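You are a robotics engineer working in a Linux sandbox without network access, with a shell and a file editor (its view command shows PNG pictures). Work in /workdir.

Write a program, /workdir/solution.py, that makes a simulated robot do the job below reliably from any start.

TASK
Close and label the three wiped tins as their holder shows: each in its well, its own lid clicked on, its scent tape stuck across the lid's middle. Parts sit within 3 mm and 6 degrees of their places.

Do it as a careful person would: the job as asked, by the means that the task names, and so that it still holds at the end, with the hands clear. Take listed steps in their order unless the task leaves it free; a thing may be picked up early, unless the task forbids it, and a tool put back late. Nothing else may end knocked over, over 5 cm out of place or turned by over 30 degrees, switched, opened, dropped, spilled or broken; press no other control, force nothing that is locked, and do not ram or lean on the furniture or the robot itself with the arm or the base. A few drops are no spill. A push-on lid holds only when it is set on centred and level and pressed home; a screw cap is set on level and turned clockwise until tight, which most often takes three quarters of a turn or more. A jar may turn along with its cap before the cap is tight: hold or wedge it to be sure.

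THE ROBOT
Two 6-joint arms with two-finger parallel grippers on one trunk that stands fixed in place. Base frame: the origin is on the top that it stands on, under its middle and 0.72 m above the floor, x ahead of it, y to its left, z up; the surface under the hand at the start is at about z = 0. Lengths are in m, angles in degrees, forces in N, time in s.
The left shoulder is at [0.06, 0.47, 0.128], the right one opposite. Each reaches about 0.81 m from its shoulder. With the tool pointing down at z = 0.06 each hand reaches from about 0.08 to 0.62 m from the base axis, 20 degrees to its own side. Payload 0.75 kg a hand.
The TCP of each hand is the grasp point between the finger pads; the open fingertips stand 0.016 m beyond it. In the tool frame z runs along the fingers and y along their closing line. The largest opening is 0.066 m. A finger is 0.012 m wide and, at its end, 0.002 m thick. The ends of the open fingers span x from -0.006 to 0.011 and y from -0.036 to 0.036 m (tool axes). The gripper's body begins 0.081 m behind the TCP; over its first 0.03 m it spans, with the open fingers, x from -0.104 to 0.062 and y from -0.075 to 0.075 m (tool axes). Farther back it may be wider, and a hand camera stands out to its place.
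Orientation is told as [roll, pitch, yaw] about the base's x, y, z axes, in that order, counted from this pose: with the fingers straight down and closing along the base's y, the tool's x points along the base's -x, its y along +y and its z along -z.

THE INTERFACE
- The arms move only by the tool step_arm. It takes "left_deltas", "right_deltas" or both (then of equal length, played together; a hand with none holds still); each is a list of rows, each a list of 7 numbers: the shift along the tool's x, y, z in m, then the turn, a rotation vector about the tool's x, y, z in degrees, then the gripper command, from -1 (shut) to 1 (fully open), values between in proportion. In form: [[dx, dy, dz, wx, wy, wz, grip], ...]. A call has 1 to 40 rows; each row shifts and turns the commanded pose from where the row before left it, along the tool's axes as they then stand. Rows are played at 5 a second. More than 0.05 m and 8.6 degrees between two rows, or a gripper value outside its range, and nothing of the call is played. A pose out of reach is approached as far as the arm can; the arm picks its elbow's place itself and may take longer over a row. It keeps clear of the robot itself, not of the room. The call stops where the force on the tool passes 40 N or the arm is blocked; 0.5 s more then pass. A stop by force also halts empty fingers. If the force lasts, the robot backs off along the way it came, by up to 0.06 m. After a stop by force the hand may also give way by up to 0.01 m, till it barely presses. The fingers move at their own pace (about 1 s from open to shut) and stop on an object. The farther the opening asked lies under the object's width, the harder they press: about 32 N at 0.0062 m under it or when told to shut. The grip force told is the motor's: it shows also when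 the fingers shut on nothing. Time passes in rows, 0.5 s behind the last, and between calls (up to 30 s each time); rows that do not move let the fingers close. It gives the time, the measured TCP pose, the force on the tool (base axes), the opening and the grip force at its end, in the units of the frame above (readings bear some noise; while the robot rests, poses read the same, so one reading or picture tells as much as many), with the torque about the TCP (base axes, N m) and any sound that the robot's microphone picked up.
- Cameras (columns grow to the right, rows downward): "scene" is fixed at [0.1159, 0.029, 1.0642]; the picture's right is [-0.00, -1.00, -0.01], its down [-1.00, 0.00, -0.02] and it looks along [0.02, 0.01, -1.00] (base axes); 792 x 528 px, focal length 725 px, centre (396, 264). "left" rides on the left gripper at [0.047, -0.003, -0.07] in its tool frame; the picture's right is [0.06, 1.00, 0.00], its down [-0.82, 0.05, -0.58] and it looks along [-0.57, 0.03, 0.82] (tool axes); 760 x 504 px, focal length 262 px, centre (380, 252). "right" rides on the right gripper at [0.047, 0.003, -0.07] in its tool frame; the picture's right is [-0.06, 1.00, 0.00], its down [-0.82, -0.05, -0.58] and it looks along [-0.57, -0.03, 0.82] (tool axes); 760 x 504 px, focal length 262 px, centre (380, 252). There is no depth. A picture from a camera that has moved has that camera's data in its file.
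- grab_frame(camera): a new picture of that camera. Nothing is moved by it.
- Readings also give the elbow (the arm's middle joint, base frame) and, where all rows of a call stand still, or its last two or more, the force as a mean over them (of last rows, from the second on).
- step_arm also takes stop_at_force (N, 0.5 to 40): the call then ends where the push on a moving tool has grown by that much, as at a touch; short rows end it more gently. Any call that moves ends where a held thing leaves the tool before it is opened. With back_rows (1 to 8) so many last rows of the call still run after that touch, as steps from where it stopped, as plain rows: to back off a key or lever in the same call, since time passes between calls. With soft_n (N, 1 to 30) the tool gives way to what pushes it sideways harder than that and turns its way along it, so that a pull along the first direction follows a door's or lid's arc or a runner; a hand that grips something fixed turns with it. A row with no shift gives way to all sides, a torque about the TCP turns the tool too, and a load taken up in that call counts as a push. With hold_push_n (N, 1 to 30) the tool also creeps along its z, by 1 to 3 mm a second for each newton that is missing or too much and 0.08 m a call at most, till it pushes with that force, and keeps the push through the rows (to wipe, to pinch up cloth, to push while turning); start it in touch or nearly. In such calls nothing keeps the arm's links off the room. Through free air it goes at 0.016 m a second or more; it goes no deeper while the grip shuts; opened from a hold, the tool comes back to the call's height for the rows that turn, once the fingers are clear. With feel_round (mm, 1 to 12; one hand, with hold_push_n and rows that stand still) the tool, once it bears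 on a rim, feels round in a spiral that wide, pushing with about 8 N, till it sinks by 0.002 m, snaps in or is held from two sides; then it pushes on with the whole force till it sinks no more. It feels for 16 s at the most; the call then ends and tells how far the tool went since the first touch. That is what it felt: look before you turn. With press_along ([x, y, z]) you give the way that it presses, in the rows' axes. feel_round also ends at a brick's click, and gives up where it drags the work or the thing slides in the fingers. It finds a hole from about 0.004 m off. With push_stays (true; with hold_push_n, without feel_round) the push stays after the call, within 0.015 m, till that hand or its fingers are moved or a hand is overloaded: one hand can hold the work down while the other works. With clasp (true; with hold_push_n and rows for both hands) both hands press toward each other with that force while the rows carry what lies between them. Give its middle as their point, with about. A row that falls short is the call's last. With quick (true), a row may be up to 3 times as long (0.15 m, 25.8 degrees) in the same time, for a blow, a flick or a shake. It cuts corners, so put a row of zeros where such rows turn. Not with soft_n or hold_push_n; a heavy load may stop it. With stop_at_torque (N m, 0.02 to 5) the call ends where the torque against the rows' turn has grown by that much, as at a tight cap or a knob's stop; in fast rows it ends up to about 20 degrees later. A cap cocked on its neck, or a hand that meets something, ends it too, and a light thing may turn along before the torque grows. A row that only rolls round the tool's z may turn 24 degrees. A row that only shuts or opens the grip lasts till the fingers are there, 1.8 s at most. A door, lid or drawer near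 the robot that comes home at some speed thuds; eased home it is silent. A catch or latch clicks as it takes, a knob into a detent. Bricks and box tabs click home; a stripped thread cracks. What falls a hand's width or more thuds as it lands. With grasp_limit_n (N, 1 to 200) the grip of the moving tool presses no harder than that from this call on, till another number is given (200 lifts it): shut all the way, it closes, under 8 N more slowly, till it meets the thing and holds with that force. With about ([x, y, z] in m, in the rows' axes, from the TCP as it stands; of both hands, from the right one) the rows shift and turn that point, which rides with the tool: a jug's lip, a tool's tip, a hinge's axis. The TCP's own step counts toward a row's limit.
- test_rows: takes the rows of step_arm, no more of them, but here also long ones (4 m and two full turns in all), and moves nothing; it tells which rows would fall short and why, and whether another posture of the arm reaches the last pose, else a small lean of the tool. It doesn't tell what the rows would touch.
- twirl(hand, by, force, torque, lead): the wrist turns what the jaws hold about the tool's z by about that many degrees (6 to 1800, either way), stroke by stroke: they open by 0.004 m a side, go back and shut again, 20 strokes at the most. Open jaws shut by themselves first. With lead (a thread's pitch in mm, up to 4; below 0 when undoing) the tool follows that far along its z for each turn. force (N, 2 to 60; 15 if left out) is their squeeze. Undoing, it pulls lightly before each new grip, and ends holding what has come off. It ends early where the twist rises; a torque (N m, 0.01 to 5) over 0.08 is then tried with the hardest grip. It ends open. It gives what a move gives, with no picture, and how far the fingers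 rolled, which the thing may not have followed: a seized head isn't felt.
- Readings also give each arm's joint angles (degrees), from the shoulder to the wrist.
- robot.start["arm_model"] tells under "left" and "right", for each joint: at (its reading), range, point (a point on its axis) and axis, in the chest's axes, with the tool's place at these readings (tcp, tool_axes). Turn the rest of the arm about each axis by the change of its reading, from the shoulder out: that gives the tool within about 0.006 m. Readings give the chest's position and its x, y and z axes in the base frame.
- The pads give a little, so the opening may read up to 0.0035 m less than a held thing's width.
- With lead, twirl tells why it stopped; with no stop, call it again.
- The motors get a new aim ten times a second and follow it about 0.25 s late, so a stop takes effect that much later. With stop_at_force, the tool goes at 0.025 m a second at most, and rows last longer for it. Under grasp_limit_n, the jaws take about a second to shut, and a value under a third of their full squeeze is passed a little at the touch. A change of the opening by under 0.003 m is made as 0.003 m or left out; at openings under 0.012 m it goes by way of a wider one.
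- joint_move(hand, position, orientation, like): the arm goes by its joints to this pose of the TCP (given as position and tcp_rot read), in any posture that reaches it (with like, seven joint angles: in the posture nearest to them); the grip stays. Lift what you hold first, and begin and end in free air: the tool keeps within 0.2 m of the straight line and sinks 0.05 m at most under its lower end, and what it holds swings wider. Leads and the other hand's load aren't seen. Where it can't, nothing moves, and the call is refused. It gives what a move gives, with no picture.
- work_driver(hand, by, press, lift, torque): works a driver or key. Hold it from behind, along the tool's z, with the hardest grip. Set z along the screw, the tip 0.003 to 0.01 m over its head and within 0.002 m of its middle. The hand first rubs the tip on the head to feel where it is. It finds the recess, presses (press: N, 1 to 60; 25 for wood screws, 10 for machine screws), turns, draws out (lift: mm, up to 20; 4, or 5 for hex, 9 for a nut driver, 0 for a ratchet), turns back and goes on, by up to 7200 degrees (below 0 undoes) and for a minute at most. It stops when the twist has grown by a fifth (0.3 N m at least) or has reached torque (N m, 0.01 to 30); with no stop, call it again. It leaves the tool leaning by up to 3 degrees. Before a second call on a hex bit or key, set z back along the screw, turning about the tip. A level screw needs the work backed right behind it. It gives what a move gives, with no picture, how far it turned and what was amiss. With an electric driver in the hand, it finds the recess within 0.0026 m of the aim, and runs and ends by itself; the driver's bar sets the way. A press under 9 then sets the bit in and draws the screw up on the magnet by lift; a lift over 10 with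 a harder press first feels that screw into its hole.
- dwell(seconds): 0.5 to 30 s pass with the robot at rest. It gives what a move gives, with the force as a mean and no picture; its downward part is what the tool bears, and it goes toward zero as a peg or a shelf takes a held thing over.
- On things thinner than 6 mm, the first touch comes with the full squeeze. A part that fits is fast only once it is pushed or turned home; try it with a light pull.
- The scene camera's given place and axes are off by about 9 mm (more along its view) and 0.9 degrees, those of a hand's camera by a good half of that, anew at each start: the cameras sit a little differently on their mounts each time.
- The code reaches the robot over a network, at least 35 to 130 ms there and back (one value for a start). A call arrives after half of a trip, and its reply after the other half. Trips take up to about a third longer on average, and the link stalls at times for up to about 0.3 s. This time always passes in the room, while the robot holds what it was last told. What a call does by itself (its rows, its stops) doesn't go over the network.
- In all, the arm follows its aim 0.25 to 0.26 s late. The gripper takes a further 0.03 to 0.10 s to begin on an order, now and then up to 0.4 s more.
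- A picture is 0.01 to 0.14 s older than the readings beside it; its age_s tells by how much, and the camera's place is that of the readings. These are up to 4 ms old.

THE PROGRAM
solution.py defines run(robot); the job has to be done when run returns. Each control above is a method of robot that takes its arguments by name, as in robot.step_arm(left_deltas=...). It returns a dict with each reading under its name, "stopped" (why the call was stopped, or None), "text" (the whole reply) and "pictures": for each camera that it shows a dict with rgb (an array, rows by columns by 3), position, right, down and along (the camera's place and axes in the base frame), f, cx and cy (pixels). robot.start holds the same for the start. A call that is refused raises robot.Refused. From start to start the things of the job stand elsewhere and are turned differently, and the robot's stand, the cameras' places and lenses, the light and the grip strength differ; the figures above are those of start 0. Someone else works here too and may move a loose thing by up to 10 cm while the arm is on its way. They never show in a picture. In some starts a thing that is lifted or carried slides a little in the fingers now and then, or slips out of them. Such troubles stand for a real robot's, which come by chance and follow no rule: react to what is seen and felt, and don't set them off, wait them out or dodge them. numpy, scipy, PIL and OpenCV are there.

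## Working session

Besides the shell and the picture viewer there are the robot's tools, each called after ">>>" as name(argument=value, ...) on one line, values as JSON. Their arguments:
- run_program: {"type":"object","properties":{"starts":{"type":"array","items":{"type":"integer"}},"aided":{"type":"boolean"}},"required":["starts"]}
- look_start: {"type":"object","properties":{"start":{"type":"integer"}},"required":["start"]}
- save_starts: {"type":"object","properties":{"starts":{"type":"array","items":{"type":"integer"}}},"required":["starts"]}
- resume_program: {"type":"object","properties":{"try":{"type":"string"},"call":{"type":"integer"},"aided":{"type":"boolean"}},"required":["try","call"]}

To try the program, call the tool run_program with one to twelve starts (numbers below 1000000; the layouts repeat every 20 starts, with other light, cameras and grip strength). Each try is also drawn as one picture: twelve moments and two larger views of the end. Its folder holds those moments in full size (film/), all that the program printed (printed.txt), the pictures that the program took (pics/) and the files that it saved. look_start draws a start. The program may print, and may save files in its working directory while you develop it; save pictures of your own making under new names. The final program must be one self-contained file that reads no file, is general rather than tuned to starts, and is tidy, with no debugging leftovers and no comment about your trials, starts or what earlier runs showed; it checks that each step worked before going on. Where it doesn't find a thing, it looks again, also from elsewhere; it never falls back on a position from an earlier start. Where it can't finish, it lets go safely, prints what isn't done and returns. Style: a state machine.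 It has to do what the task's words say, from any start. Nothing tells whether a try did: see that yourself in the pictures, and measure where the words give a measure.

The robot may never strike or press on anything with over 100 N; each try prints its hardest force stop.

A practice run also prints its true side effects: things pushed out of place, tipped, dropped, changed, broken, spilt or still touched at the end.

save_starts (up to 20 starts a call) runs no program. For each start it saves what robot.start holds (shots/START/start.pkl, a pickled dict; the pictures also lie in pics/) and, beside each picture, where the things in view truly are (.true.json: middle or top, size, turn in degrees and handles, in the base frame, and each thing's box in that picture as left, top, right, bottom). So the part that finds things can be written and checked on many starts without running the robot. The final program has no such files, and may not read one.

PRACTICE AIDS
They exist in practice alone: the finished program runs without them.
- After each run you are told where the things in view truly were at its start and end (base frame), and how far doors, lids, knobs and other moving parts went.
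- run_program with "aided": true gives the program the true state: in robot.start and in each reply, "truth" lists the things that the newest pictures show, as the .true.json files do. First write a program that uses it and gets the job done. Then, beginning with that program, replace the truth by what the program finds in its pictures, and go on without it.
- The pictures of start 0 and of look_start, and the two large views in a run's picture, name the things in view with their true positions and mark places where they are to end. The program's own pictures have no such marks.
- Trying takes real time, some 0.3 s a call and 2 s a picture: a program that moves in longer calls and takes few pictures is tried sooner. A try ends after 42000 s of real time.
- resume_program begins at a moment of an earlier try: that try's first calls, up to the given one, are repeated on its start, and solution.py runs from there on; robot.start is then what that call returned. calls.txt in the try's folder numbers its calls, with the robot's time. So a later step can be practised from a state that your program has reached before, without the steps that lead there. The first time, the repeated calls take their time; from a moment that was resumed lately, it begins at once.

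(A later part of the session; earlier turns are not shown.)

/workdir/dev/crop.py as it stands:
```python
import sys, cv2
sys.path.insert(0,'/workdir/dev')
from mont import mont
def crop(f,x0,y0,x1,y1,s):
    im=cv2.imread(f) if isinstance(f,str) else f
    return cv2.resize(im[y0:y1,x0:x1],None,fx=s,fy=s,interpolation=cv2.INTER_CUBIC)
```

```bash
cd /workdir && cat src/p4_scene.py
```

```text
# ---------------------------------------------------------------- finding the things

class HandView(View):
    """A new picture of a hand's camera."""

    def __init__(self, arm):
        self.picture = arm.robot.grab_frame(camera=arm.side)["pictures"][arm.side]
        super().__init__(self.picture)
        self.arm, self.q, self.width = arm, arm.q, arm.width
        arm.belief.loosen(arm.side, Belief.ARM_DRIFT)
        if arm.mount:
            self.place()

    def place(self):
        """Put the camera where it is believed to have been, and mask the fingers."""
        tcp = self.arm.true_pose(self.q, self.arm.belief[self.arm.side])
        self.camera = tcp @ self.arm.mount
        for side in (-1, 1):
            self.hide(tcp(finger_body(side, self.width)), 4)


class Scene:
    """Finds the things and keeps the belief about them. A tin, lid or tape is named by its kind and its well's number."""

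    def __init__(self, robot, belief, left, right):
        self.robot, self.belief, self.left, self.right = robot, belief, left, right
        self.filled, self.colours, self.words, self.tape_looks = set(), {}, {}, {}

    def look_down(self, arm, spot, height, axes=DOWNWARD):
        """A view of a spot from above, with the fingertips that high; the hand leans as far as the reach calls for."""
        tips = np.array([np.clip(spot[0] + 0.02, 0.16, 0.38), spot[1], height])
        outward = (tips - arm.chain.points[1]) * (1, 1, 0)
        outward /= norm(outward)
        for lean in np.radians(np.arange(0, 50, 8)):
            goal = hand_at(tips - outward * 0.1 * np.tan(lean), turn(np.cross(outward, UP) * lean) @ axes)
            if arm.awkwardness([goal]) < 0.2:
                break
        arm.opening = OPEN
        arm.move(goal)
        return HandView(arm)

    def overhead(self):
        return View(self.robot.grab_frame(camera="scene")["pictures"]["scene"])

    def well(self, number, height):
        return Pose(self.belief.pose("holder")((WELL_X[number], WELL_Y, height - HOLDER_TOP)))

    def take_in(self, view, name, fit, shift, share, tilt):
        """Update the belief by a fit; a thing that isn't where it was believed to be starts afresh from the fit."""
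        information = degraded(fit, view.camera, shift, share, tilt)
        if self.belief.update(view, name, fit.pose, information):
            return True
        self.belief.put(name, flat(*fit.pose.p[:2], self.belief[name][2], fit.pose.yaw), 0.01, 0.003)
        return self.belief.update(view, name, fit.pose, information)

    # the holder

    def fit_holder(self, view, pose, sigma, reaches):
        """Fit those of the holder's edges that the tins in its wells don't hide."""
        points, camera = HOLDER_EDGES.points, pose.inverse()(view.camera.p)
        clear = np.ones(len(points), bool)
        for number, height in itertools.product(self.filled, (0, 0.01, 0.02, 0.03)):
            crossing = points + (camera - points) * height / camera[2]
            clear &= np.hypot(crossing[:, 0] - WELL_X[number], crossing[:, 1] - WELL_Y) > 0.032
        return view.fit(HOLDER_EDGES[clear], pose, sigma, reaches)

    def search_holder(self, view, guess, reach, yaws, step):
        """The best fit of the holder within reach of the guess, or None."""
        to_legend, fits = Pose((0, DOT_Y, 0)), []
        for _, legend in search_plan(view, legend_template(step), guess @ to_legend, reach, yaws, step, 3):
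            pose = legend @ to_legend.inverse()
            pixels = max(4, 3 * step / view.pixel_size(pose.p))
            for scale in (0.93, 1, 1.07):
                start = Pose(view.camera.p + (pose.p - view.camera.p) * scale, pose.R)
                fits.append(self.fit_holder(view, start, spread(0.03, 0.03, 5, 8), (pixels, 0.7 * pixels, 4, 3, 2)))
        return max((fit for fit in fits if fit.quality > 0.6 and fit.visible > 100), key=lambda fit: fit.agreeing, default=None)

    def find_holder(self):
        fit = self.search_holder(self.overhead(), flat(0.27, 0.05, HOLDER_TOP), 0.3, range(0, 360, 4), 0.004)
        if fit:
            ray = fit.pose.p - self.robot.start["pictures"]["scene"]["position"]
            place = fit.pose.p + ray * (HOLDER_TOP - fit.pose.p[2]) / ray[2]
            self.belief.put("holder", flat(*place, fit.pose.yaw), 0.025, 0.0001, 3)
        return fit is not None

    def see_holder(self, view, reach=0.0):
        """Measure the holder in a hand's view; if it isn't in its place, search that far round."""
        believed = self.belief.pose("holder")
        fit = self.fit_holder(view, believed, spread(0.005, 0.005, 2, 2), (6, 4, 3, 2))
        if fit.quality < 0.7 and reach:
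            turns = round(400 * reach / 4) * 4
            fit = self.search_holder(view, believed, reach, range(-turns, turns + 1, 4), 0.003) or fit
        return fit.quality > 0.6 and fit.visible > 25 and self.take_in(view, "holder", fit, 0.00015, 0.002, 0.2)

    def calibrate(self, arm):
        """Find the hand camera's place on the hand, and the arm's errors, from several views of the holder."""
        side, views, seen = 1 if arm is self.left else -1, [], 0
        stands = [((0.01, 0.04), (0, 8, 0)), ((-0.02, 0.06), (-60, 0, -15)), ((-0.04, 0.02), (0, -15, -10))]
        for height in (0.17, 0.2, 0.15):
            for (x, y), (yaw, pitch, roll) in stands:
                spot = self.belief.pose("holder").p + (x, side * y, 0)
                views.append(self.look_down(arm, spot, height, downward(side * yaw, pitch, side * roll)))
            arm.mount = arm.mount or calibrate_mount([view.picture for view in views], arm.read, arm.width)
            while arm.mount and views:
                view = views.pop(0)
                view.place()
                seen += self.see_holder(view, 0.06)
            if seen >= 3:
                return
        raise Trouble(f"the {arm.side} camera doesn't make out its fingers and the holder")

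    def read_legend(self):
        """Note the colour and the word that the holder shows for each well."""
        for number, x in enumerate(WELL_X):
            for yaw in (0, -45, 45):
                view = self.look_down(self.left, self.belief.pose("holder")((x, DOT_Y, 0)), 0.1, downward(yaw))
                if self.see_holder(view, 0.12):
                    dot, word = (self.belief.pose("holder") @ Pose((x + along, DOT_Y, 0)) for along in (DOT_X, 0.0125))
                    if view.plan(word, 0.04, 0.01, 0.002)[1].all():
                        self.colours["dot", number] = colour_at([view], dot, 0.005)
                        self.words[number] = word_at(view, word, 0.0285, 0.0105)
                        break
            else:
                raise Trouble("the holder's legend can't be read")

    # tins and lids

    def scan(self, centre):
        """Three views of the region round a point."""
        spots = [np.add(centre[:2], shift) for shift in ((-0.03, 0.09), (0.01, 0), (-0.03, -0.09))]
        return [self.look_down(self.left, spot, 0.17) for spot in spots]

    def rounds_in(self, views, kind, centre, floors):
        """Score, pose and colour of the tins or lids that two of the views agree on."""
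        found, part = [], PARTS[kind]
        for floor in floors:
            frame = flat(*centre[:2], floor + part.height)
            agreed = np.sort([ring_scores(view, frame, part.ring, 0.22, 0.001) for view in views], 0)[-2]
            found += [(score, frame @ Pose((*place * 0.001, 0))) for score, place in peaks_of(agreed, 8, 10) if score > 0.35]
        return [(score, pose, colour_at(views, pose, 0.014)) for score, pose in best_apart(found, 7, 0.03)]

    def find_tins_and_lids(self):
        """Find three tins and three lids that stand together, and match their colours with the legend's."""
        dots = np.array([self.colours["dot", number] for number in range(3)])

        def merit(three):
            scores, poses, colours = zip(*three)
            places, off = np.array([pose.p for pose in poses]), np.array(colours) - dots
            return sum(scores) - 2 * norm(places - places.mean(0)) - 0.5 * norm(off - off.mean(0))

        for centre in ((0.28, 0.39), (0.24, 0.3), (0.3, 0.5), (0.3, 0.15)):
            views = self.scan(centre)
            for kind in PARTS:
                found = self.rounds_in(views, kind, centre, (TRAY_FLOOR, 0))
                three = max(itertools.permutations(found, 3), key=merit, default=None)
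                if three and merit(three) > 0.6 and (kind, 0) not in self.colours:
                    for number, (_, pose, colour) in enumerate(three):
                        self.belief.put((kind, number), pose, 0.003, 0.001)
                        self.colours[kind, number] = colour
            if all((kind, 0) in self.colours for kind in PARTS):
                return
        raise Trouble("three tins and three lids of the legend's colours aren't to be found")

    def has_colour(self, name, colour):
        return min(range(3), key=lambda number: norm(self.colours[name[0], number] - colour)) == name[1]

    def find_again(self, name):
        """Search for a tin or lid that was moved or fell."""
        last = self.belief.pose(name).p
        floors = (0, TRAY_FLOOR, WELL_FLOOR, 0.016, HOLDER_TOP, 0.028, 0.034, 0.04, 0.046)
        for centre in (last, (0.28, 0.39), self.belief.pose("holder").p, (0.2, 0.25)):
            found = [(score - 2 * max(norm((pose.p - last)[:2]) - 0.11, 0), pose)
                     for score, pose, colour in self.rounds_in(self.scan(centre), name[0], centre, floors)
                     if self.has_colour(name, colour)]
            for score, pose in best_apart(found, 1, 0):
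                if score > 0.3:
                    return self.belief.put(name, pose, 0.003, 0.002)
        raise Trouble(f"the {name[0]} isn't to be found")

    def see_round(self, view, name, reach):
        """Measure a tin or lid within reach of its believed place; the fit, or None if it isn't there."""
        ring, believed = PARTS[name[0]].ring, Pose(self.belief.pose(name).p)
        score, place = peaks_of(ring_scores(view, believed, ring, reach, 0.0007), 1, 3)[0]
        fit = view.fit(ring, believed.shifted((*place * 0.0007, 0)), spread(0.003, 0.002, 0.7, 1), (4, 3, 2))
        if score > 0.45 and fit.quality > 0.35 and self.has_colour(name, colour_at([view], fit.pose, 0.014)):
            return fit if self.take_in(view, name, fit, 0.0002, 0.01, 3) else None
        return None

    def see_held(self, view, kind, held):
        """The pose in the hand of the tin or lid that was last seen to have this one; None if it is gone."""
        ring, camera, view.camera = PARTS[kind].ring, view.camera, view.arm.mount
        starts = [held.shifted(UP * slide) for slide in (-0.003, 0, 0.003, 0.006)]
        starts = [start @ Pose((*peaks_of(ring_scores(view, start, ring, 0.012, 0.0007), 1, 3)[0][1] * 0.0007, 0)) for start in starts]
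        sigma = np.r_[0.004, 0.001, 0.002, np.radians([1, 4, 1])]
        fit = max((view.fit(ring, start, sigma, (6, 4, 3, 2), held) for start in starts), key=lambda fit: fit.agreeing)
        view.camera = camera
        return fit.pose if fit.quality > 0.35 else None

    # tapes

    def find_tapes(self, numbers):
        """Find the tapes for these wells on the block, and tell them apart by their words."""
        def tapes_in(view, spot, reach, step):
            return search_plan(view, tape_template(step), flat(*spot[:2], BLOCK_TOP), reach, range(-60, 61, 10), step, 6)

        spots = [pose.p for _, pose in tapes_in(self.overhead(), (0.25, -0.12), 0.28, 0.0015)]
        for spot in [np.median(spots[:len(numbers)], 0)] + spots:
            view = self.look_down(self.right, spot, 0.14)
            fits = [view.fit(TAPE_EDGES, pose, spread(0.004, 0.002, 1, 6), (5, 3, 2))
                    for score, pose in tapes_in(view, spot, 0.13, 0.001) if score > 0.7]
            tapes = [(fit, word_at(view, fit.pose, 0.0225, 0.0075)) for fit in fits if fit.quality > 0.6 and fit.visible > 90]
            matches = itertools.permutations(tapes, len(numbers))
            best = max(matches, default=(), key=lambda match: sum(
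                word_likeness(self.words[number], word) for number, (_, word) in zip(numbers, match)))
            for number, (fit, word) in zip(numbers, best):
                self.belief.put(("tape", number), flat(*fit.pose.p[:2], BLOCK_TOP, fit.pose.yaw), 0.005, 0.0003, 3)
                self.take_in(view, ("tape", number), fit, 0.0002, 0.01, 3)
                self.words[number] = word
            if best:
                return
        raise Trouble("the tapes aren't to be found")

    def see_tape(self, view, name, reaches):
        """Measure a tape on the block, check its word, and keep its look."""
        fit = view.fit(TAPE_EDGES, self.belief.pose(name), spread(0.006, 0.001, 0.5, 4), reaches)
        if fit.quality < 0.6 or word_likeness(self.words[name[1]], word_at(view, fit.pose, 0.0225, 0.0075)) < 0.6:
            return False
        self.tape_looks[name] = shade_and_warmth(view.plan(fit.pose @ Pose((0.004, 0, 0)), 0.019, 0.008, 0.0005)[0])
        return self.take_in(view, name, fit, 0.0002, 0.01, 3)

    def track_tape(self, view, name, guess, sigma):
        """The pose of a tape that has left the block, by its look and its free edges; None if it isn't near the guess."""
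        middle = Pose((0.004, 0, 0))
        score, pose = search_plan(view, self.tape_looks[name], guess @ middle, 0.009, range(-21, 22, 3), 0.0005)[0]
        seen = TAPE_EDGES[TAPE_EDGES.points[:, 0] > -0.012]
        camera, frame = view.camera, pose @ middle.inverse()
        view.camera = frame.inverse() @ camera
        fit = view.fit(seen, Pose(), sigma, (4, 3, 2))
        view.camera = camera
        return frame @ fit.pose if score > 0.5 else None
```

```bash
cd /workdir && cat src/p5_job.py
```

```text
# ---------------------------------------------------------------- the job

TRAVEL = 0.1            # height of the fingertips on the way, when empty
CARRY = 0.062           # height of a carried tin's or lid's bottom
TAPE_TRAVEL = 0.125
TRIES = 5
STEPS = ("tin", "lid", "tape")
UNDONE = {"tin": "isn't in its well", "lid": "isn't closed", "tape": "isn't labelled"}


def tape_axes(azimuth, tilt, swing):
    """Tool axes with one finger over the other, pointing down by tilt along the azimuth, and swung in the pads' plane."""
    return about("z", azimuth) @ about("y", tilt - 90) @ about("z", 90) @ DOWNWARD @ about("y", swing)


def pin_axes(azimuth):
    """Tool axes of the left hand where it faces the right one, leaning away from it."""
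    return about("z", azimuth) @ about("y", 30) @ about("z", -90) @ DOWNWARD


class Job:
    """The state machine: each state does one step, checks it, and returns the next state."""

    def __init__(self, robot):
        self.robot, self.belief = robot, Belief()
        self.left, self.right = Arm(robot, "left", self.belief), Arm(robot, "right", self.belief)
        self.left.other, self.right.other = self.right, self.left
        self.scene = Scene(robot, self.belief, self.left, self.right)
        self.done, self.failures = set(), collections.Counter()
        self.name = self.held = self.source = self.swing = self.azimuth = None

    def run(self):
        state = self.survey
        while state:
            try:
                state = state()
            except (Trouble, self.robot.Refused) as trouble:
                print(f"{state.__name__}: {trouble}")
                self.failures[self.name] += 1
                state = self.recover if self.failures[self.name] <= TRIES + 2 else self.report

    # helpers

    def park(self, arm, y=0.42):
        arm.rise(TAPE_TRAVEL)
        arm.move(hand_at((0.24, y if arm is self.left else -y, 0.2), DOWNWARD))

    def roomiest_yaw(self, spot, tip_height, liked):
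        """The left hand's yaw at which its open fingers are farthest from the other tins and lids."""
        others = [(self.belief.pose(name).p, PARTS[name[0]].radius) for name in itertools.product(PARTS, range(3))]
        others = [(top, radius) for top, radius in others if top[2] > tip_height - 0.003 and norm((top - spot)[:2]) > 0.03]

        def room(yaw):
            gaps = [0.012]
            for top, radius in others:
                depth = max(top[2] - tip_height, 0)
                offset = abs((top - spot) @ about("z", yaw))[:2] - (0.006 + 0.35 * depth, 0.035 + 0.52 * depth)
                gaps.append(norm(np.maximum(offset, 0)) - radius)
            return min(gaps) - 0.00004 * abs(yaw - liked)

        return max(range(liked - 90, liked + 76, 15), key=room)

    def look_at_well(self, number, hand_over, hide=None):
        """Measure the holder from a pose near one of its wells, following it if it was moved; the last view."""
        for attempt in range(4):
            place = self.scene.well(number, HOLDER_TOP).p
            self.left.move(hand_over(place).shifted(UP * 0.03 * attempt))
            view = HandView(self.left)
            free = view.free.copy()
            if hide is not None:
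                view.hide(hide())
            seen, view.free = self.scene.see_holder(view, 0.12), free
            if seen and norm(self.scene.well(number, HOLDER_TOP).p - place) < 0.01:
                return view
        raise Trouble("the holder isn't to be seen")

    def see_in_well(self, view, name, height):
        """Whether the tin or lid is seen at that height in its well."""
        self.belief.put(name, self.scene.well(name[1], height), 0.0015, 0.0005)
        return self.scene.see_round(view, name, 0.004)

    def let_go(self):
        self.left.move(self.left.pose)
        self.left.grip(OPEN)
        self.held = None

    # states

    def survey(self):
        for y in (0.42, 0.55, 0.3):
            self.park(self.right, y)
            self.park(self.left, y)
            if self.scene.find_holder():
                break
        else:
            raise Trouble("the holder isn't to be found")
        self.scene.calibrate(self.right)
        self.park(self.right)
        self.scene.calibrate(self.left)
        self.scene.read_legend()
        self.left.rise(0.15)
        self.scene.find_tins_and_lids()
        return self.choose

    def choose(self):
        """Take the next step that is due: all tins, then all lids, then all tapes."""
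        for before, step in zip((None,) + STEPS, STEPS):
            for number in range(3):
                self.name = step, number
                if self.name not in self.done and self.failures[self.name] < TRIES and (not before or (before, number) in self.done):
                    return self.peel if step == "tape" else self.fetch
        return self.finish

    def fetch(self):
        """Take a tin or lid from where it stands."""
        arm, name, part = self.left, self.name, PARTS[self.name[0]]

        def over(height):
            return hand_at(self.belief.pose(name).p + UP * height, axes)

        for _ in range(3):
            top = self.belief.pose(name).p
            axes = downward(self.roomiest_yaw(top, top[2] - part.grip_depth, -15))
            arm.rise(TRAVEL)
            arm.opening = OPEN
            arm.move(over(TRAVEL - top[2]), over(0.035))
            if self.scene.see_round(HandView(arm), name, 0.015):
                arm.settle(over(0.008), 0.001)
                if self.scene.see_round(HandView(arm), name, 0.005):
                    break
            arm.rise(TRAVEL)
            self.scene.find_again(name)
        else:
            raise Trouble(f"the {name[0]} isn't where it was just seen")
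        arm.settle(over(0.006), 0.001)
        arm.move(over(-part.grip_depth), pace=0.008)
        arm.settle(over(-part.grip_depth), 0.0008)
        held = arm.pose.inverse() @ Pose(self.belief.pose(name).p, axes @ DOWNWARD)
        held.p[1] = 0
        arm.grip(2 * part.radius - 0.006)
        if arm.width < 2 * part.radius - 0.0045:
            raise Trouble(f"the fingers found no {name[0]}")
        self.held, self.source = held, arm.pose
        if name[0] == "tin":
            self.scene.filled.discard(name[1])
        arm.rise(CARRY + part.height - part.grip_depth)
        return self.seat if name[0] == "tin" else self.cap

    def bring(self, top_at):
        """Carry the held part to its well, and measure both; the view, and the hand's pose for a place of the part's top."""
        arm, (kind, number), part = self.left, self.name, PARTS[self.name[0]]
        yaw = self.roomiest_yaw(self.scene.well(number, 0).p, top_at - part.grip_depth, 25)
        beyond = flat(0, 0, 0, yaw)((0.045, 0, 0.095 + part.grip_depth - HOLDER_TOP))

        def hand_for(top):
            return flat(*top, yaw) @ self.held.inverse()

        view = self.look_at_well(number, lambda well: hand_for(well + beyond), lambda: cylinder(arm.pose @ self.held, part))
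        held = self.scene.see_held(view, kind, self.held)
        if held is None or arm.width < 2 * part.radius - 0.0045:
            raise Trouble(f"the {kind} has slipped")
        self.held = held
        view.hide(cylinder(arm.pose @ held, part))
        return view, hand_for

    def seat(self):
        """Lower the held tin into its well."""
        arm, number = self.left, self.name[1]
        _, hand_for = self.bring(TIN_TOP)
        seated = self.scene.well(number, TIN_TOP).p
        arm.move(hand_for(seated + UP * (CARRY - WELL_FLOOR)), hand_for(seated + UP * 0.022))
        arm.settle(hand_for(seated + UP * 0.016))
        arm.move(hand_for(seated - UP * 0.003), pace=0.004)
        if (arm.pose @ self.held).p[2] > TIN_TOP + 0.004:
            arm.rise(CARRY + 0.017)
            print("seat: the tin met the well's rim")
            self.failures[self.name] += 1
            if self.failures[self.name] >= TRIES:
                raise Trouble("the tin doesn't go into its well")
            return self.seat
        self.let_go()
        self.scene.filled.add(number)
        arm.rise(0.075)
        fit = self.see_in_well(HandView(arm), self.name, TIN_TOP)
        if not fit or norm(fit.pose.p - seated) > 0.004:
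            raise Trouble("the tin doesn't sit in its well")
        self.done.add(self.name)
        return self.choose

    def cap(self):
        """Set the held lid on its tin."""
        arm, tin = self.left, ("tin", self.name[1])
        view, hand_for = self.bring(LID_TOP)
        if not self.see_in_well(view, tin, TIN_TOP):
            self.done.discard(tin)
            raise Trouble("the tin isn't in its well")
        closed = self.belief.pose(tin).p + UP * (LID_TOP - TIN_TOP)
        arm.snapped = False
        arm.move(hand_for(closed + UP * 0.024))
        arm.settle(hand_for(closed + UP * 0.014))
        arm.move(hand_for(closed - UP * 0.004), pace=0.003)
        self.let_go()
        self.belief.put(self.name, Pose(closed + UP * 0.001), 0.001, 0.002)
        arm.rise(0.075)
        fit = self.scene.see_round(HandView(arm), self.name, 0.008)
        if not fit or norm((fit.pose.p - closed)[:2]) > 0.004:
            raise Trouble("the lid doesn't sit on its tin")
        return self.press

    def press(self):
        """Press on the lid's middle with shut fingers, harder step by step, until it snaps home."""
        arm, axes = self.left, self.left.pose.R
        closed = np.r_[self.belief.pose(("tin", self.name[1])).p[:2], LID_TOP]
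        axes = downward(Pose(R=axes @ DOWNWARD).yaw)
        arm.grip(0)
        arm.move(hand_at(closed + UP * 0.012, axes), pace=0.01)
        arm.settle(hand_at(closed + UP * 0.008, axes), 0.001)
        for depth in np.arange(0, 0.037, 0.004):
            q = arm.path([hand_at(closed - UP * depth, axes)], 0.05)[-1]
            if arm.snapped or not arm.play([q + arm.lead(q, np.sign(q - arm.q) * [0, 1, 0, 0, 0, 0])] * 2):
                break
        arm.move(hand_at(closed + UP * 0.002, axes), pace=0.01)
        arm.rise(0.075)
        arm.grip(OPEN)
        if not arm.snapped:
            raise Trouble("the lid didn't snap")
        if not self.see_in_well(HandView(arm), self.name, LID_TOP):
            raise Trouble("the lid isn't on its tin")
        self.done.add(self.name)
        return self.choose

    def laying_plan(self, swing, before=()):
        """The least awkward way for the right hand to lay a tape on the lid: its cost, azimuth and tilt."""
        lid = self.scene.well(self.name[1], LID_TOP).p

        def cost(azimuth, tilt):
            axes, tips = tape_axes(azimuth, tilt, swing), lid - about("z", azimuth)[:, 0] * 0.017
            goals = [*before, hand_at(np.r_[tips[:2], TAPE_TRAVEL], axes), hand_at(tips, axes)]
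            return self.right.awkwardness(goals) + 0.02 * abs(azimuth + swing - 40) + 0.08 * abs(tilt - 45)

        return min((cost(*way), *way) for way in itertools.product(range(-15, 91, 15), (40, 45, 52)))

    def peel(self):
        """Pinch a tape's free end and peel it off the block."""
        arm, name = self.right, self.name
        self.park(self.left)
        arm.rise(TAPE_TRAVEL)
        if name not in self.belief.index or self.failures[name]:
            self.park(arm)
            self.scene.find_tapes([number for number in range(3) if ("tape", number) not in self.done])

        def grasp(tilt, swing, back=0.0, up=0.0):
            tape = self.belief.pose(name)
            tips = tape((0.008 - TAPE_LENGTH / 2, 0, up - 0.001)) - back * tape_axes(tape.yaw, tilt, 0)[:, 2]
            return hand_at(tips, tape_axes(tape.yaw, tilt, swing))

        def approach(tilt, swing):
            return [grasp(70, swing, 0.04, 0.03), grasp(tilt + 15, swing, 0.045, 0.01), grasp(tilt, swing, 0.025), grasp(tilt, swing)]

        ways = itertools.product((35, 45, 55), (0, 15, 30))
        tilt, self.swing = min(ways, key=lambda way: arm.awkwardness(approach(*way)) + 0.04 * way[0] + 0.02 * way[1])
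        arm.opening = 0.03
        arm.move(*approach(tilt, self.swing)[:2])
        if not self.scene.see_tape(HandView(arm), name, (8, 5, 3, 2)):
            raise Trouble("the tape isn't where it was")
        arm.move(grasp(tilt, self.swing, 0.025))
        if not self.scene.see_tape(HandView(arm), name, (4, 3, 2)):
            raise Trouble("the tape isn't where it was")
        arm.opening = 0.024
        arm.settle(grasp(tilt, self.swing, 0.02), 0.001)
        arm.move(grasp(tilt, self.swing), pace=0.005)
        arm.settle(grasp(tilt, self.swing))
        arm.grip(0)
        pinched = 0.008 * np.cos(np.radians(tilt))
        self.held = Pose(TIP, about("y", -self.swing) @ tape_axes(0, 0, 0).T @ about("y", 5)) @ Pose((TAPE_LENGTH / 2 - pinched, 0, 0))
        arm.move(arm.pose.shifted(UP * (TAPE_TRAVEL - BLOCK_TOP)), pace=0.006)
        if HandView(arm).fit(TAPE_EDGES, self.belief.pose(name), spread(0.004, 0.001, 0.5, 4), (8, 5, 3, 2)).quality > 0.7:
            raise Trouble("the tape stayed on the block")
        return self.lay

    def lay(self):
        """Hold the tape over the lid, steer it by the left camera, touch its far end down and lower the rest."""
        left, right, name, lid = self.left, self.right, self.name, ("lid", self.name[1])
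        view = self.look_at_well(name[1], lambda well: hand_at(well + (0.02, 0.01, 0.08), downward(25)))
        if not self.see_in_well(view, lid, LID_TOP):
            raise Trouble("the closed tin isn't in its well")
        _, self.azimuth, tilt = self.laying_plan(self.swing)
        along, across = about("z", self.azimuth).T[:2]
        slope = about("z", self.azimuth) @ about("y", tilt + 5)
        left.move(hand_at(self.belief.pose(lid).p + along * 0.03 + UP * 0.055, pin_axes(self.azimuth)))
        self.scene.see_round(HandView(left), lid, 0.004)

        def hover(height):
            far_end = self.belief.pose(lid)((0, 0, height)) + along * TAPE_LENGTH / 2
            return Pose(far_end, slope) @ Pose((-TAPE_LENGTH / 2, 0, 0)) @ self.held.inverse()

        right.move(hover(0.045).shifted(-along * 0.03), hover(0.02).shifted(-along * 0.01), hover(0.012))
        for attempt in range(5):
            view = HandView(left)
            tape = self.scene.track_tape(view, name, right.pose @ self.held, np.r_[0.001, 0.001, 0.0015, np.radians([2, 3, 2])])
            if tape is None:
                raise Trouble("the tape isn't in the fingers")
            self.held = right.pose.inverse() @ tape
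            miss = right.pose.twist_to(hover(0.008))
            if attempt and norm(miss[:2]) < 0.0008 and norm(miss[3:]) < 0.06:
                break
            right.settle(hover(0.008))
        start, free = hover(0), TAPE_LENGTH / 2 - self.held.inverse()(TIP)[0]
        top = start(TIP)[2] - LID_TOP
        heights = np.linspace(top - 0.002, 0.005, 8)
        backs = np.sqrt(free ** 2 - heights ** 2) - np.sqrt(free ** 2 - top ** 2) - 0.0018
        right.move(start, *(start.shifted(UP * (height - top) - along * max(back, 0)) for height, back in zip(heights, backs)), pace=0.003)
        return self.rub

    def rub(self):
        """Pin the tape with the left fingers, draw the right ones off it, and press it down all along."""
        left, right, name, lid = self.left, self.right, self.name, ("lid", self.name[1])
        along, axes, middle = about("z", self.azimuth)[:, 0], pin_axes(self.azimuth), self.belief.pose(lid).p

        def finger(offset, height):
            return hand_at(middle + along * offset + UP * height, axes)

        left.grip(0)
        left.move(finger(0.006, 0.008), pace=0.01)
        left.settle(finger(0.006, 0.006), 0.001)
        left.move(finger(0.006, -0.004), pace=0.003)
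        right.opening = 0.013
        opened = right.pose @ Pose((0, 0.006 * np.sign(right.pose.R[2, 1]), 0))
        right.move(opened, pace=0.002)
        right.move(opened.shifted(-along * 0.025), pace=0.002)
        self.held = None
        right.move(right.pose.shifted(UP * 0.05 - along * 0.02))
        left.move(finger(0.006, 0.01), pace=0.006)
        for offset in (-0.004, -0.012, -0.02, 0.013, 0.02):
            left.move(finger(offset, 0.008), pace=0.01)
            left.move(finger(offset, -0.003), finger(offset, 0.008), pace=0.004)
        left.opening = OPEN
        left.move(finger(0.01, 0.04))
        view = HandView(left)
        tape = self.scene.track_tape(view, name, flat(*middle, self.azimuth), spread(0.001, 0.0005, 0.5, 2))
        if tape is None:
            raise Trouble("the tape isn't on the lid")
        self.done.add(name)
        off = norm((tape.p - middle)[:2])
        if off > 0.003:
            print(f"rub: the tape of well {name[1] + 1} lies {1000 * off:.1f} mm off the lid's middle")
        return self.choose

    def recover(self):
        """Put back what the left hand still holds, and get both hands clear."""
        left, right = self.left, self.right
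        if self.held and self.name[0] in PARTS:
            part = PARTS[self.name[0]]
            if left.width > 2 * part.radius - 0.0045:
                left.rise(CARRY + part.height - part.grip_depth)
                left.move(Pose((*self.source.p[:2], left.pose.p[2]), self.source.R), self.source.shifted(UP * 0.01))
                left.move(self.source, pace=0.005)
            else:
                self.belief.put(self.name, Pose((*left.pose.p[:2], part.height)), 0.03, 0.02)
        self.held = None
        left.grip(OPEN)
        left.rise(TRAVEL)
        right.rise(TAPE_TRAVEL)
        if self.name is None:
            return self.survey if self.failures[None] < 3 else self.finish
        return self.choose

    def finish(self):
        self.park(self.right)
        self.park(self.left)
        return self.report

    def report(self):
        for number in range(3):
            for step in STEPS:
                if (step, number) not in self.done:
                    print(f"Not done: the tin for well {number + 1} {UNDONE[step]}.")
        return None


def run(robot):
    Job(robot).run()
```

```bash
cd /workdir && cat dev/dbg.py dev/e11.py dev/V.py dev/S.py; ls runs; ls runs/016_start0 | head -120
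```

```text
# ---- debugging wrapper (dev only)
import pickle, sys
np.set_printoptions(precision=1,suppress=True,linewidth=200)
U=np.array([1e3,1e3,1e3,57.3,57.3,57.3])
class D: n=0; truth=None; log=None; job=None; seen={}; calls=0; t=0
def log(*a): print(f'[{D.calls} {D.t:.0f}s]',*a,file=D.log,flush=True)
def _things(name):
    T=D.truth or []; T=T['things'] if isinstance(T,dict) else T
    return [t for t in T if t['name']==name]
LABEL={'tin':'wiped tin','lid':'push lid','tape':'scent tape','holder':'tin holder'}
def near(kind,p):
    T=_things(LABEL[kind])
    if not T: return ''
    t=min(T,key=lambda t:norm((np.array(t['centre'])-p)[:2])); return f"T{np.array(t['centre'])*1e3} z{t['foot_top_z']} tilt{t['tilt']} yaw{t['yaw']}"
class Spy:
    def __init__(s,r): s.r=r; s.start=r.start; s.Refused=r.Refused
    def __getattr__(s,k):
        def f(**kw):
            r=getattr(s.r,k)(**kw); D.calls+=1; D.t=r.get('t',D.t)
            if k=='grab_frame': D.truth=r.get('truth')
            ex=[l for l in r['text'].split('\n') if 'heard' in l]
            if r.get('stopped') or ex: log('!!',k,r.get('stopped'),ex)
            return r
        return f
def wrap(cls,name,show):
    f=getattr(cls,name)
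    def g(s,*a,**k):
        r=f(s,*a,**k); show(s,r,*a,**k); return r
    g.__name__=name; setattr(cls,name,g)
def dumpview(v,r,arm):
    fr=sys._getframe(2); names=[]
    while fr:
        if type(fr.f_locals.get('self')).__name__ in ('Job','Scene') and fr.f_code.co_name not in ('run','look_down','g'): names.append(fr.f_code.co_name)
        fr=fr.f_back
    tag='_'.join(names[::-1][:2]); J=D.job
    pic=dict(v.picture); pic['rgb']=cv2.imencode('.png',np.ascontiguousarray(pic['rgb']))[1]
    pickle.dump(dict(pic=pic,cam=vars(v.camera),tool=vars(arm.pose),width=arm.width,truth=D.truth,q=arm.q,side=arm.side,mount=arm.mount and vars(arm.mount),name=J.name,held=J.held and vars(J.held),other=vars(J.right.pose),belief={k:J.belief[k] for k in J.belief.index}),open(f'{D.n:03d}_{tag}.pkl','wb')); log('view',D.n,tag); D.n+=1
wrap(HandView,'__init__',dumpview)
_fit=View.fit
def fit(s,*a,**k): D.last=_fit(s,*a,**k); D.fits=getattr(D,'fits',[])[-3:]+[D.last]; return D.last
View.fit=fit
wrap(Belief,'update',lambda s,r,v,name,seen,info: log('  upd',name,r,'surprise %.1f'%s.surprise,s[name][:3]*1e3,near(name if name=='holder' else name[0],s[name][:3])))
wrap(Scene,'see_holder',lambda s,r,*a: log('  holder',r,'q %.2f'%D.last.quality,D.last.visible))
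wrap(Scene,'see_round',lambda s,r,v,name,reach: log('  round',name,bool(r),'q %.2f'%D.last.quality,D.last.visible,D.last.pose.p*1e3))
wrap(Scene,'see_tape',lambda s,r,v,name,reach: log('  tape',name,bool(r),'q %.2f'%D.last.quality,'word %.2f'%word_likeness(s.words[name[1]],word_at(v,D.last.pose,.0225,.0075))))
wrap(Scene,'see_held',lambda s,r,v,kind,held: log('  held',r and held.twist_to(r)*U,'q %.2f'%max(f.quality for f in D.fits),r and ((v.arm.pose@r).p*1e3),near(kind,v.arm.pose.p)))
wrap(Scene,'track_tape',lambda s,r,v,name,guess,sigma: log('  track',r and np.r_[guess.inverse()(r.p)*1e3,rotvec(guess.R.T@r.R)*57.3],'q %.2f'%D.last.quality,r and (r.p*1e3,round(r.tilt),round(r.yaw)),near('tape',guess.p),'lid',s.belief['lid',name[1]][:3]*1e3,near('lid',guess.p)))
wrap(Scene,'rounds_in',lambda s,r,views,kind,*a: log('  rounds',kind,*[f'\n      {x:.2f} {p.p*1e3} {np.round(c*10)}' for x,p,c in r]))
wrap(Scene,'read_legend',lambda s,r: log('  dots',[np.round(s.colours['dot',i]*10) for i in range(3)]))
wrap(Scene,'calibrate',lambda s,r,arm: log('  cal',arm.side,np.degrees(s.belief[arm.side][:6]),s.belief[arm.side][6:9]*1e3))
wrap(Job,'laying_plan',lambda s,r,*a: log('  plan',r,'swing',s.swing))
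wrap(Arm,'grip',lambda s,r,o: log('  grip',s.side,o,s.width,s.reply[s.side+'_gripper_force'],s.pose(TIP)*1e3))
_play=Arm.play
def play(s,aims):
    r=_play(s,aims); fr=sys._getframe(1)
    if fr.f_code.co_name=='press': log('  press %.3f'%fr.f_locals['depth'],s.reply['left_contact_force'],s.pose(TIP)*1e3)
    return r
Arm.play=play
def state(name):
    f=getattr(Job,name)
    def g(s):
        if name!='choose': log('==',name,s.name); pickle.dump(snapshot(s),open(f'state_{D.calls:04d}_{name}.pkl','wb'))
        try: return f(s)
        except Trouble as e: log('TROUBLE',name,e); raise
    g.__name__=name; setattr(Job,name,g)
def snapshot(J):
    P=lambda d,skip: {k:(('pose',vars(v)) if isinstance(v,Pose) else v) for k,v in d.items() if k not in skip and not callable(v) or isinstance(v,Pose)}
    return dict(job=P(vars(J),('robot','belief','left','right','scene')),belief=vars(J.belief),scene=P(vars(J.scene),('robot','belief','left','right')),left=P(vars(J.left),('robot','belief','chain','reply','other')),right=P(vars(J.right),('robot','belief','chain','reply','other')),model=J.robot.start['arm_model'],n=D.n,calls=D.calls)
for _n in STATES if 'STATES' in globals() else ('survey','choose','fetch','seat','cap','press','peel','lay','rub','recover','finish'): state(_n)
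def run(robot):
    D.log=open('log.txt','w'); R=globals().get('RESUME')
    if R: d=pickle.load(open(R,'rb')); robot.start['arm_model']=d['model']
    D.job=J=Job(Spy(robot))
    if R:
        for o,k in ((J,'job'),(J.belief,'belief'),(J.scene,'scene'),(J.left,'left'),(J.right,'right')): vars(o).update({a:(Pose(**b[1]) if isinstance(b,tuple) and b and b[0]=='pose' else b) for a,b in d[k].items()})
        D.n,D.calls=d['n'],d['calls']; J.survey=getattr(J,R.split('_')[-1][:-4])
    J.run(); log('end',sorted(J.done),dict(J.failures))
RESUME='/workdir/runs/016_start0/state_0134_cap.pkl'
def cap(s):
    arm,tin=s.left,('tin',s.name[1]); out=[]
    trials=[(m,e) for e in ((0,0),(1.5,0),(-1.5,0),(0,1.5),(0,-1.5),(1.5,1.5),(-1.5,-1.5),(0,2.5),(2.5,0),(-2.5,0)) for m in ('hook',)]+[('straight',e) for e in ((0,0),(0,0),(0,0),(0,0))]
    for mode,e in trials:
        view,hand_for=s.bring(LID_TOP); s.see_in_well(view,tin,TIN_TOP)
        H=hand_for(s.belief.pose(tin).p+UP*.002); F=(H@s.held)@Pose((e[0]/1e3,e[1]/1e3,0))
        def lid(out,depth,tilt): return F@Pose((.0275+out,0,-.002-depth),about('y',tilt))@Pose((-.0275,0,.012))@s.held.inverse()
        def rep(tag):
            s.robot.grab_frame(camera='left'); P=F.inverse()@arm.pose@s.held
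            print(' ',tag,P.p*1e3,round(arm.reply['left_contact_force'][2]),near('lid',F.p),'tin',near('tin',F.p)[:-25],near('holder',F.p)[:12])
        print(mode,e,'held tilt %.1f'%Pose(R=s.held.R@DOWNWARD).tilt)
        if mode=='hook':
            arm.move(lid(.003,-.012,12)); arm.settle(lid(.003,-.003,12))
            arm.move(lid(.003,.004,12),pace=.002); arm.move(lid(-.0027,.004,12),pace=.001)
            arm.move(lid(-.0027,.004,0),lid(0,.007,0),pace=.003); rep('level')
        else:
            arm.move(lid(0,-.012,0)); arm.settle(lid(0,-.002,0),.0004); arm.move(lid(0,.006,0),pace=.002); rep('down')
        arm.rise(.07)
    return None
Job.cap=cap
from S import *
def lv(f):
    d=load(f); p=dict(d['pic'])
    if p['rgb'].ndim<3: p['rgb']=cv2.imdecode(p['rgb'],1)
    v=View(p); v.camera=Pose(**d['cam']); v.tool=Pose(**d['tool']); v.d=d
    if d.get('mount'):
        for side in (-1,1): v.hide(v.tool(finger_body(side,d['width'])),4)
    return v
def vf(run,n): return glob.glob(f'/workdir/runs/{run}*/{int(n):03d}_*.pkl')[0]
if __name__=='__main__':
    # V.py run cols scale x0 y0 x1 y1 n...
    a=sys.argv; b=list(map(int,a[4:8])); s=float(a[3])
    mont([cv2.resize(lv(vf(*(n.split(':') if ':' in n else (a[1],n)))).rgb[b[1]:b[3],b[0]:b[2],::-1],None,fx=s,fy=s,interpolation=cv2.INTER_CUBIC if s>1 else cv2.INTER_AREA) for n in a[8:]],'/workdir/tmp/v.png',int(a[2]))
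# loads the src parts as one module
import glob, pickle, sys, os
sys.path.insert(0,'/workdir/dev')
_parts=sorted(glob.glob('/workdir/src/p*.py'))
exec(compile('\n\n'.join(open(f).read() for f in _parts),'/workdir/tmp/all.py','exec'))
open('/workdir/tmp/all.py','w').write('\n\n'.join(open(f).read() for f in _parts))
from mont import mont
from crop import crop
np.set_printoptions(precision=2,suppress=True,linewidth=170)
def load(f): return pickle.load(open(f,'rb'))
def things(T,name): 
    T=T['things'] if isinstance(T,dict) else T
    return [t for t in T if t['name']==name]
def rpy2R(r): return Rotation.from_euler('xyz',r,degrees=True).as_matrix()@DOWNWARD
def draw(view,P,s=1,col=(0,255,0),im=None):
    if im is None: im=cv2.resize(view.rgb[...,::-1],None,fx=s,fy=s,interpolation=cv2.INTER_CUBIC)
    for u in view.project(P):
        if abs(u).max()<3000: cv2.circle(im,tuple(int(v) for v in np.round((u+.5)*s-.5)),1 if s>2.5 else 0,col,-1)
    return im
002_start1
003_start0
004_start0
004_start3
005_start0
006_start0
007_start0
007_start5
008_start1
008_start17
008_start20
009_start1
009_start20
010_start0
011_start0
012_start0
013_start0
014_start0
015_start0
016_start0
017_start0
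018_start0
000_survey_calibrate.pkl
001_survey_calibrate.pkl
002_survey_calibrate.pkl
003_survey_calibrate.pkl
004_survey_calibrate.pkl
005_survey_calibrate.pkl
006_survey_read_legend.pkl
007_survey_read_legend.pkl
008_survey_read_legend.pkl
009_survey_find_tins_and_lids.pkl
010_survey_find_tins_and_lids.pkl
011_survey_find_tins_and_lids.pkl
012_fetch.pkl
013_fetch.pkl
014_seat_bring.pkl
015_seat.pkl
016_fetch.pkl
017_fetch.pkl
018_seat_bring.pkl
019_seat.pkl
020_fetch.pkl
021_fetch.pkl
022_seat_bring.pkl
023_seat.pkl
024_fetch.pkl
025_fetch.pkl
026_cap_bring.pkl
027_cap_bring.pkl
028_cap_bring.pkl
029_cap.pkl
030_fetch.pkl
031_fetch_find_again.pkl
032_fetch_find_again.pkl
033_fetch_find_again.pkl
034_fetch.pkl
035_fetch.pkl
036_cap_bring.pkl
037_cap_bring.pkl
038_cap_bring.pkl
039_cap.pkl
040_fetch.pkl
041_fetch.pkl
042_cap_bring.pkl
043_cap_bring.pkl
044_cap_bring.pkl
045_cap.pkl
046_press.pkl
047_fetch.pkl
048_fetch.pkl
049_cap_bring.pkl
050_cap.pkl
051_fetch.pkl
052_fetch_find_again.pkl
053_fetch_find_again.pkl
054_fetch_find_again.pkl
055_fetch.pkl
056_fetch.pkl
057_fetch_find_again.pkl
058_fetch_find_again.pkl
059_fetch_find_again.pkl
060_fetch.pkl
061_fetch.pkl
062_fetch_find_again.pkl
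063_fetch_find_again.pkl
064_fetch_find_again.pkl
065_fetch.pkl
066_fetch_find_again.pkl
067_fetch_find_again.pkl
068_fetch_find_again.pkl
069_fetch.pkl
070_fetch.pkl
071_fetch_find_again.pkl
072_fetch_find_again.pkl
073_fetch_find_again.pkl
074_fetch.pkl
075_fetch.pkl
076_fetch_find_again.pkl
077_fetch_find_again.pkl
078_fetch_find_again.pkl
079_fetch.pkl
080_fetch.pkl
081_cap_bring.pkl
082_cap.pkl
083_fetch.pkl
084_fetch_find_again.pkl
085_fetch_find_again.pkl
086_fetch_find_again.pkl
087_fetch.pkl
088_fetch.pkl
089_cap_bring.pkl
090_cap_bring.pkl
091_cap.pkl
092_press.pkl
093_fetch.pkl
094_fetch.pkl
095_cap_bring.pkl
096_cap_bring.pkl
097_cap.pkl
098_press.pkl
099_peel_find_tapes.pkl
100_peel_find_tapes.pkl
101_peel_find_tapes.pkl
102_peel.pkl
103_peel.pkl
104_peel.pkl
105_lay_look_at_well.pkl
106_lay.pkl
107_lay.pkl
108_peel_find_tapes.pkl
109_peel_find_tapes.pkl
110_peel_find_tapes.pkl
111_peel_find_tapes.pkl
112_peel_find_tapes.pkl
113_peel_find_tapes.pkl
114_peel_find_tapes.pkl
115_peel_find_tapes.pkl
116_peel_find_tapes.pkl
117_peel_find_tapes.pkl
118_peel_find_tapes.pkl
119_peel_find_tapes.pkl
```

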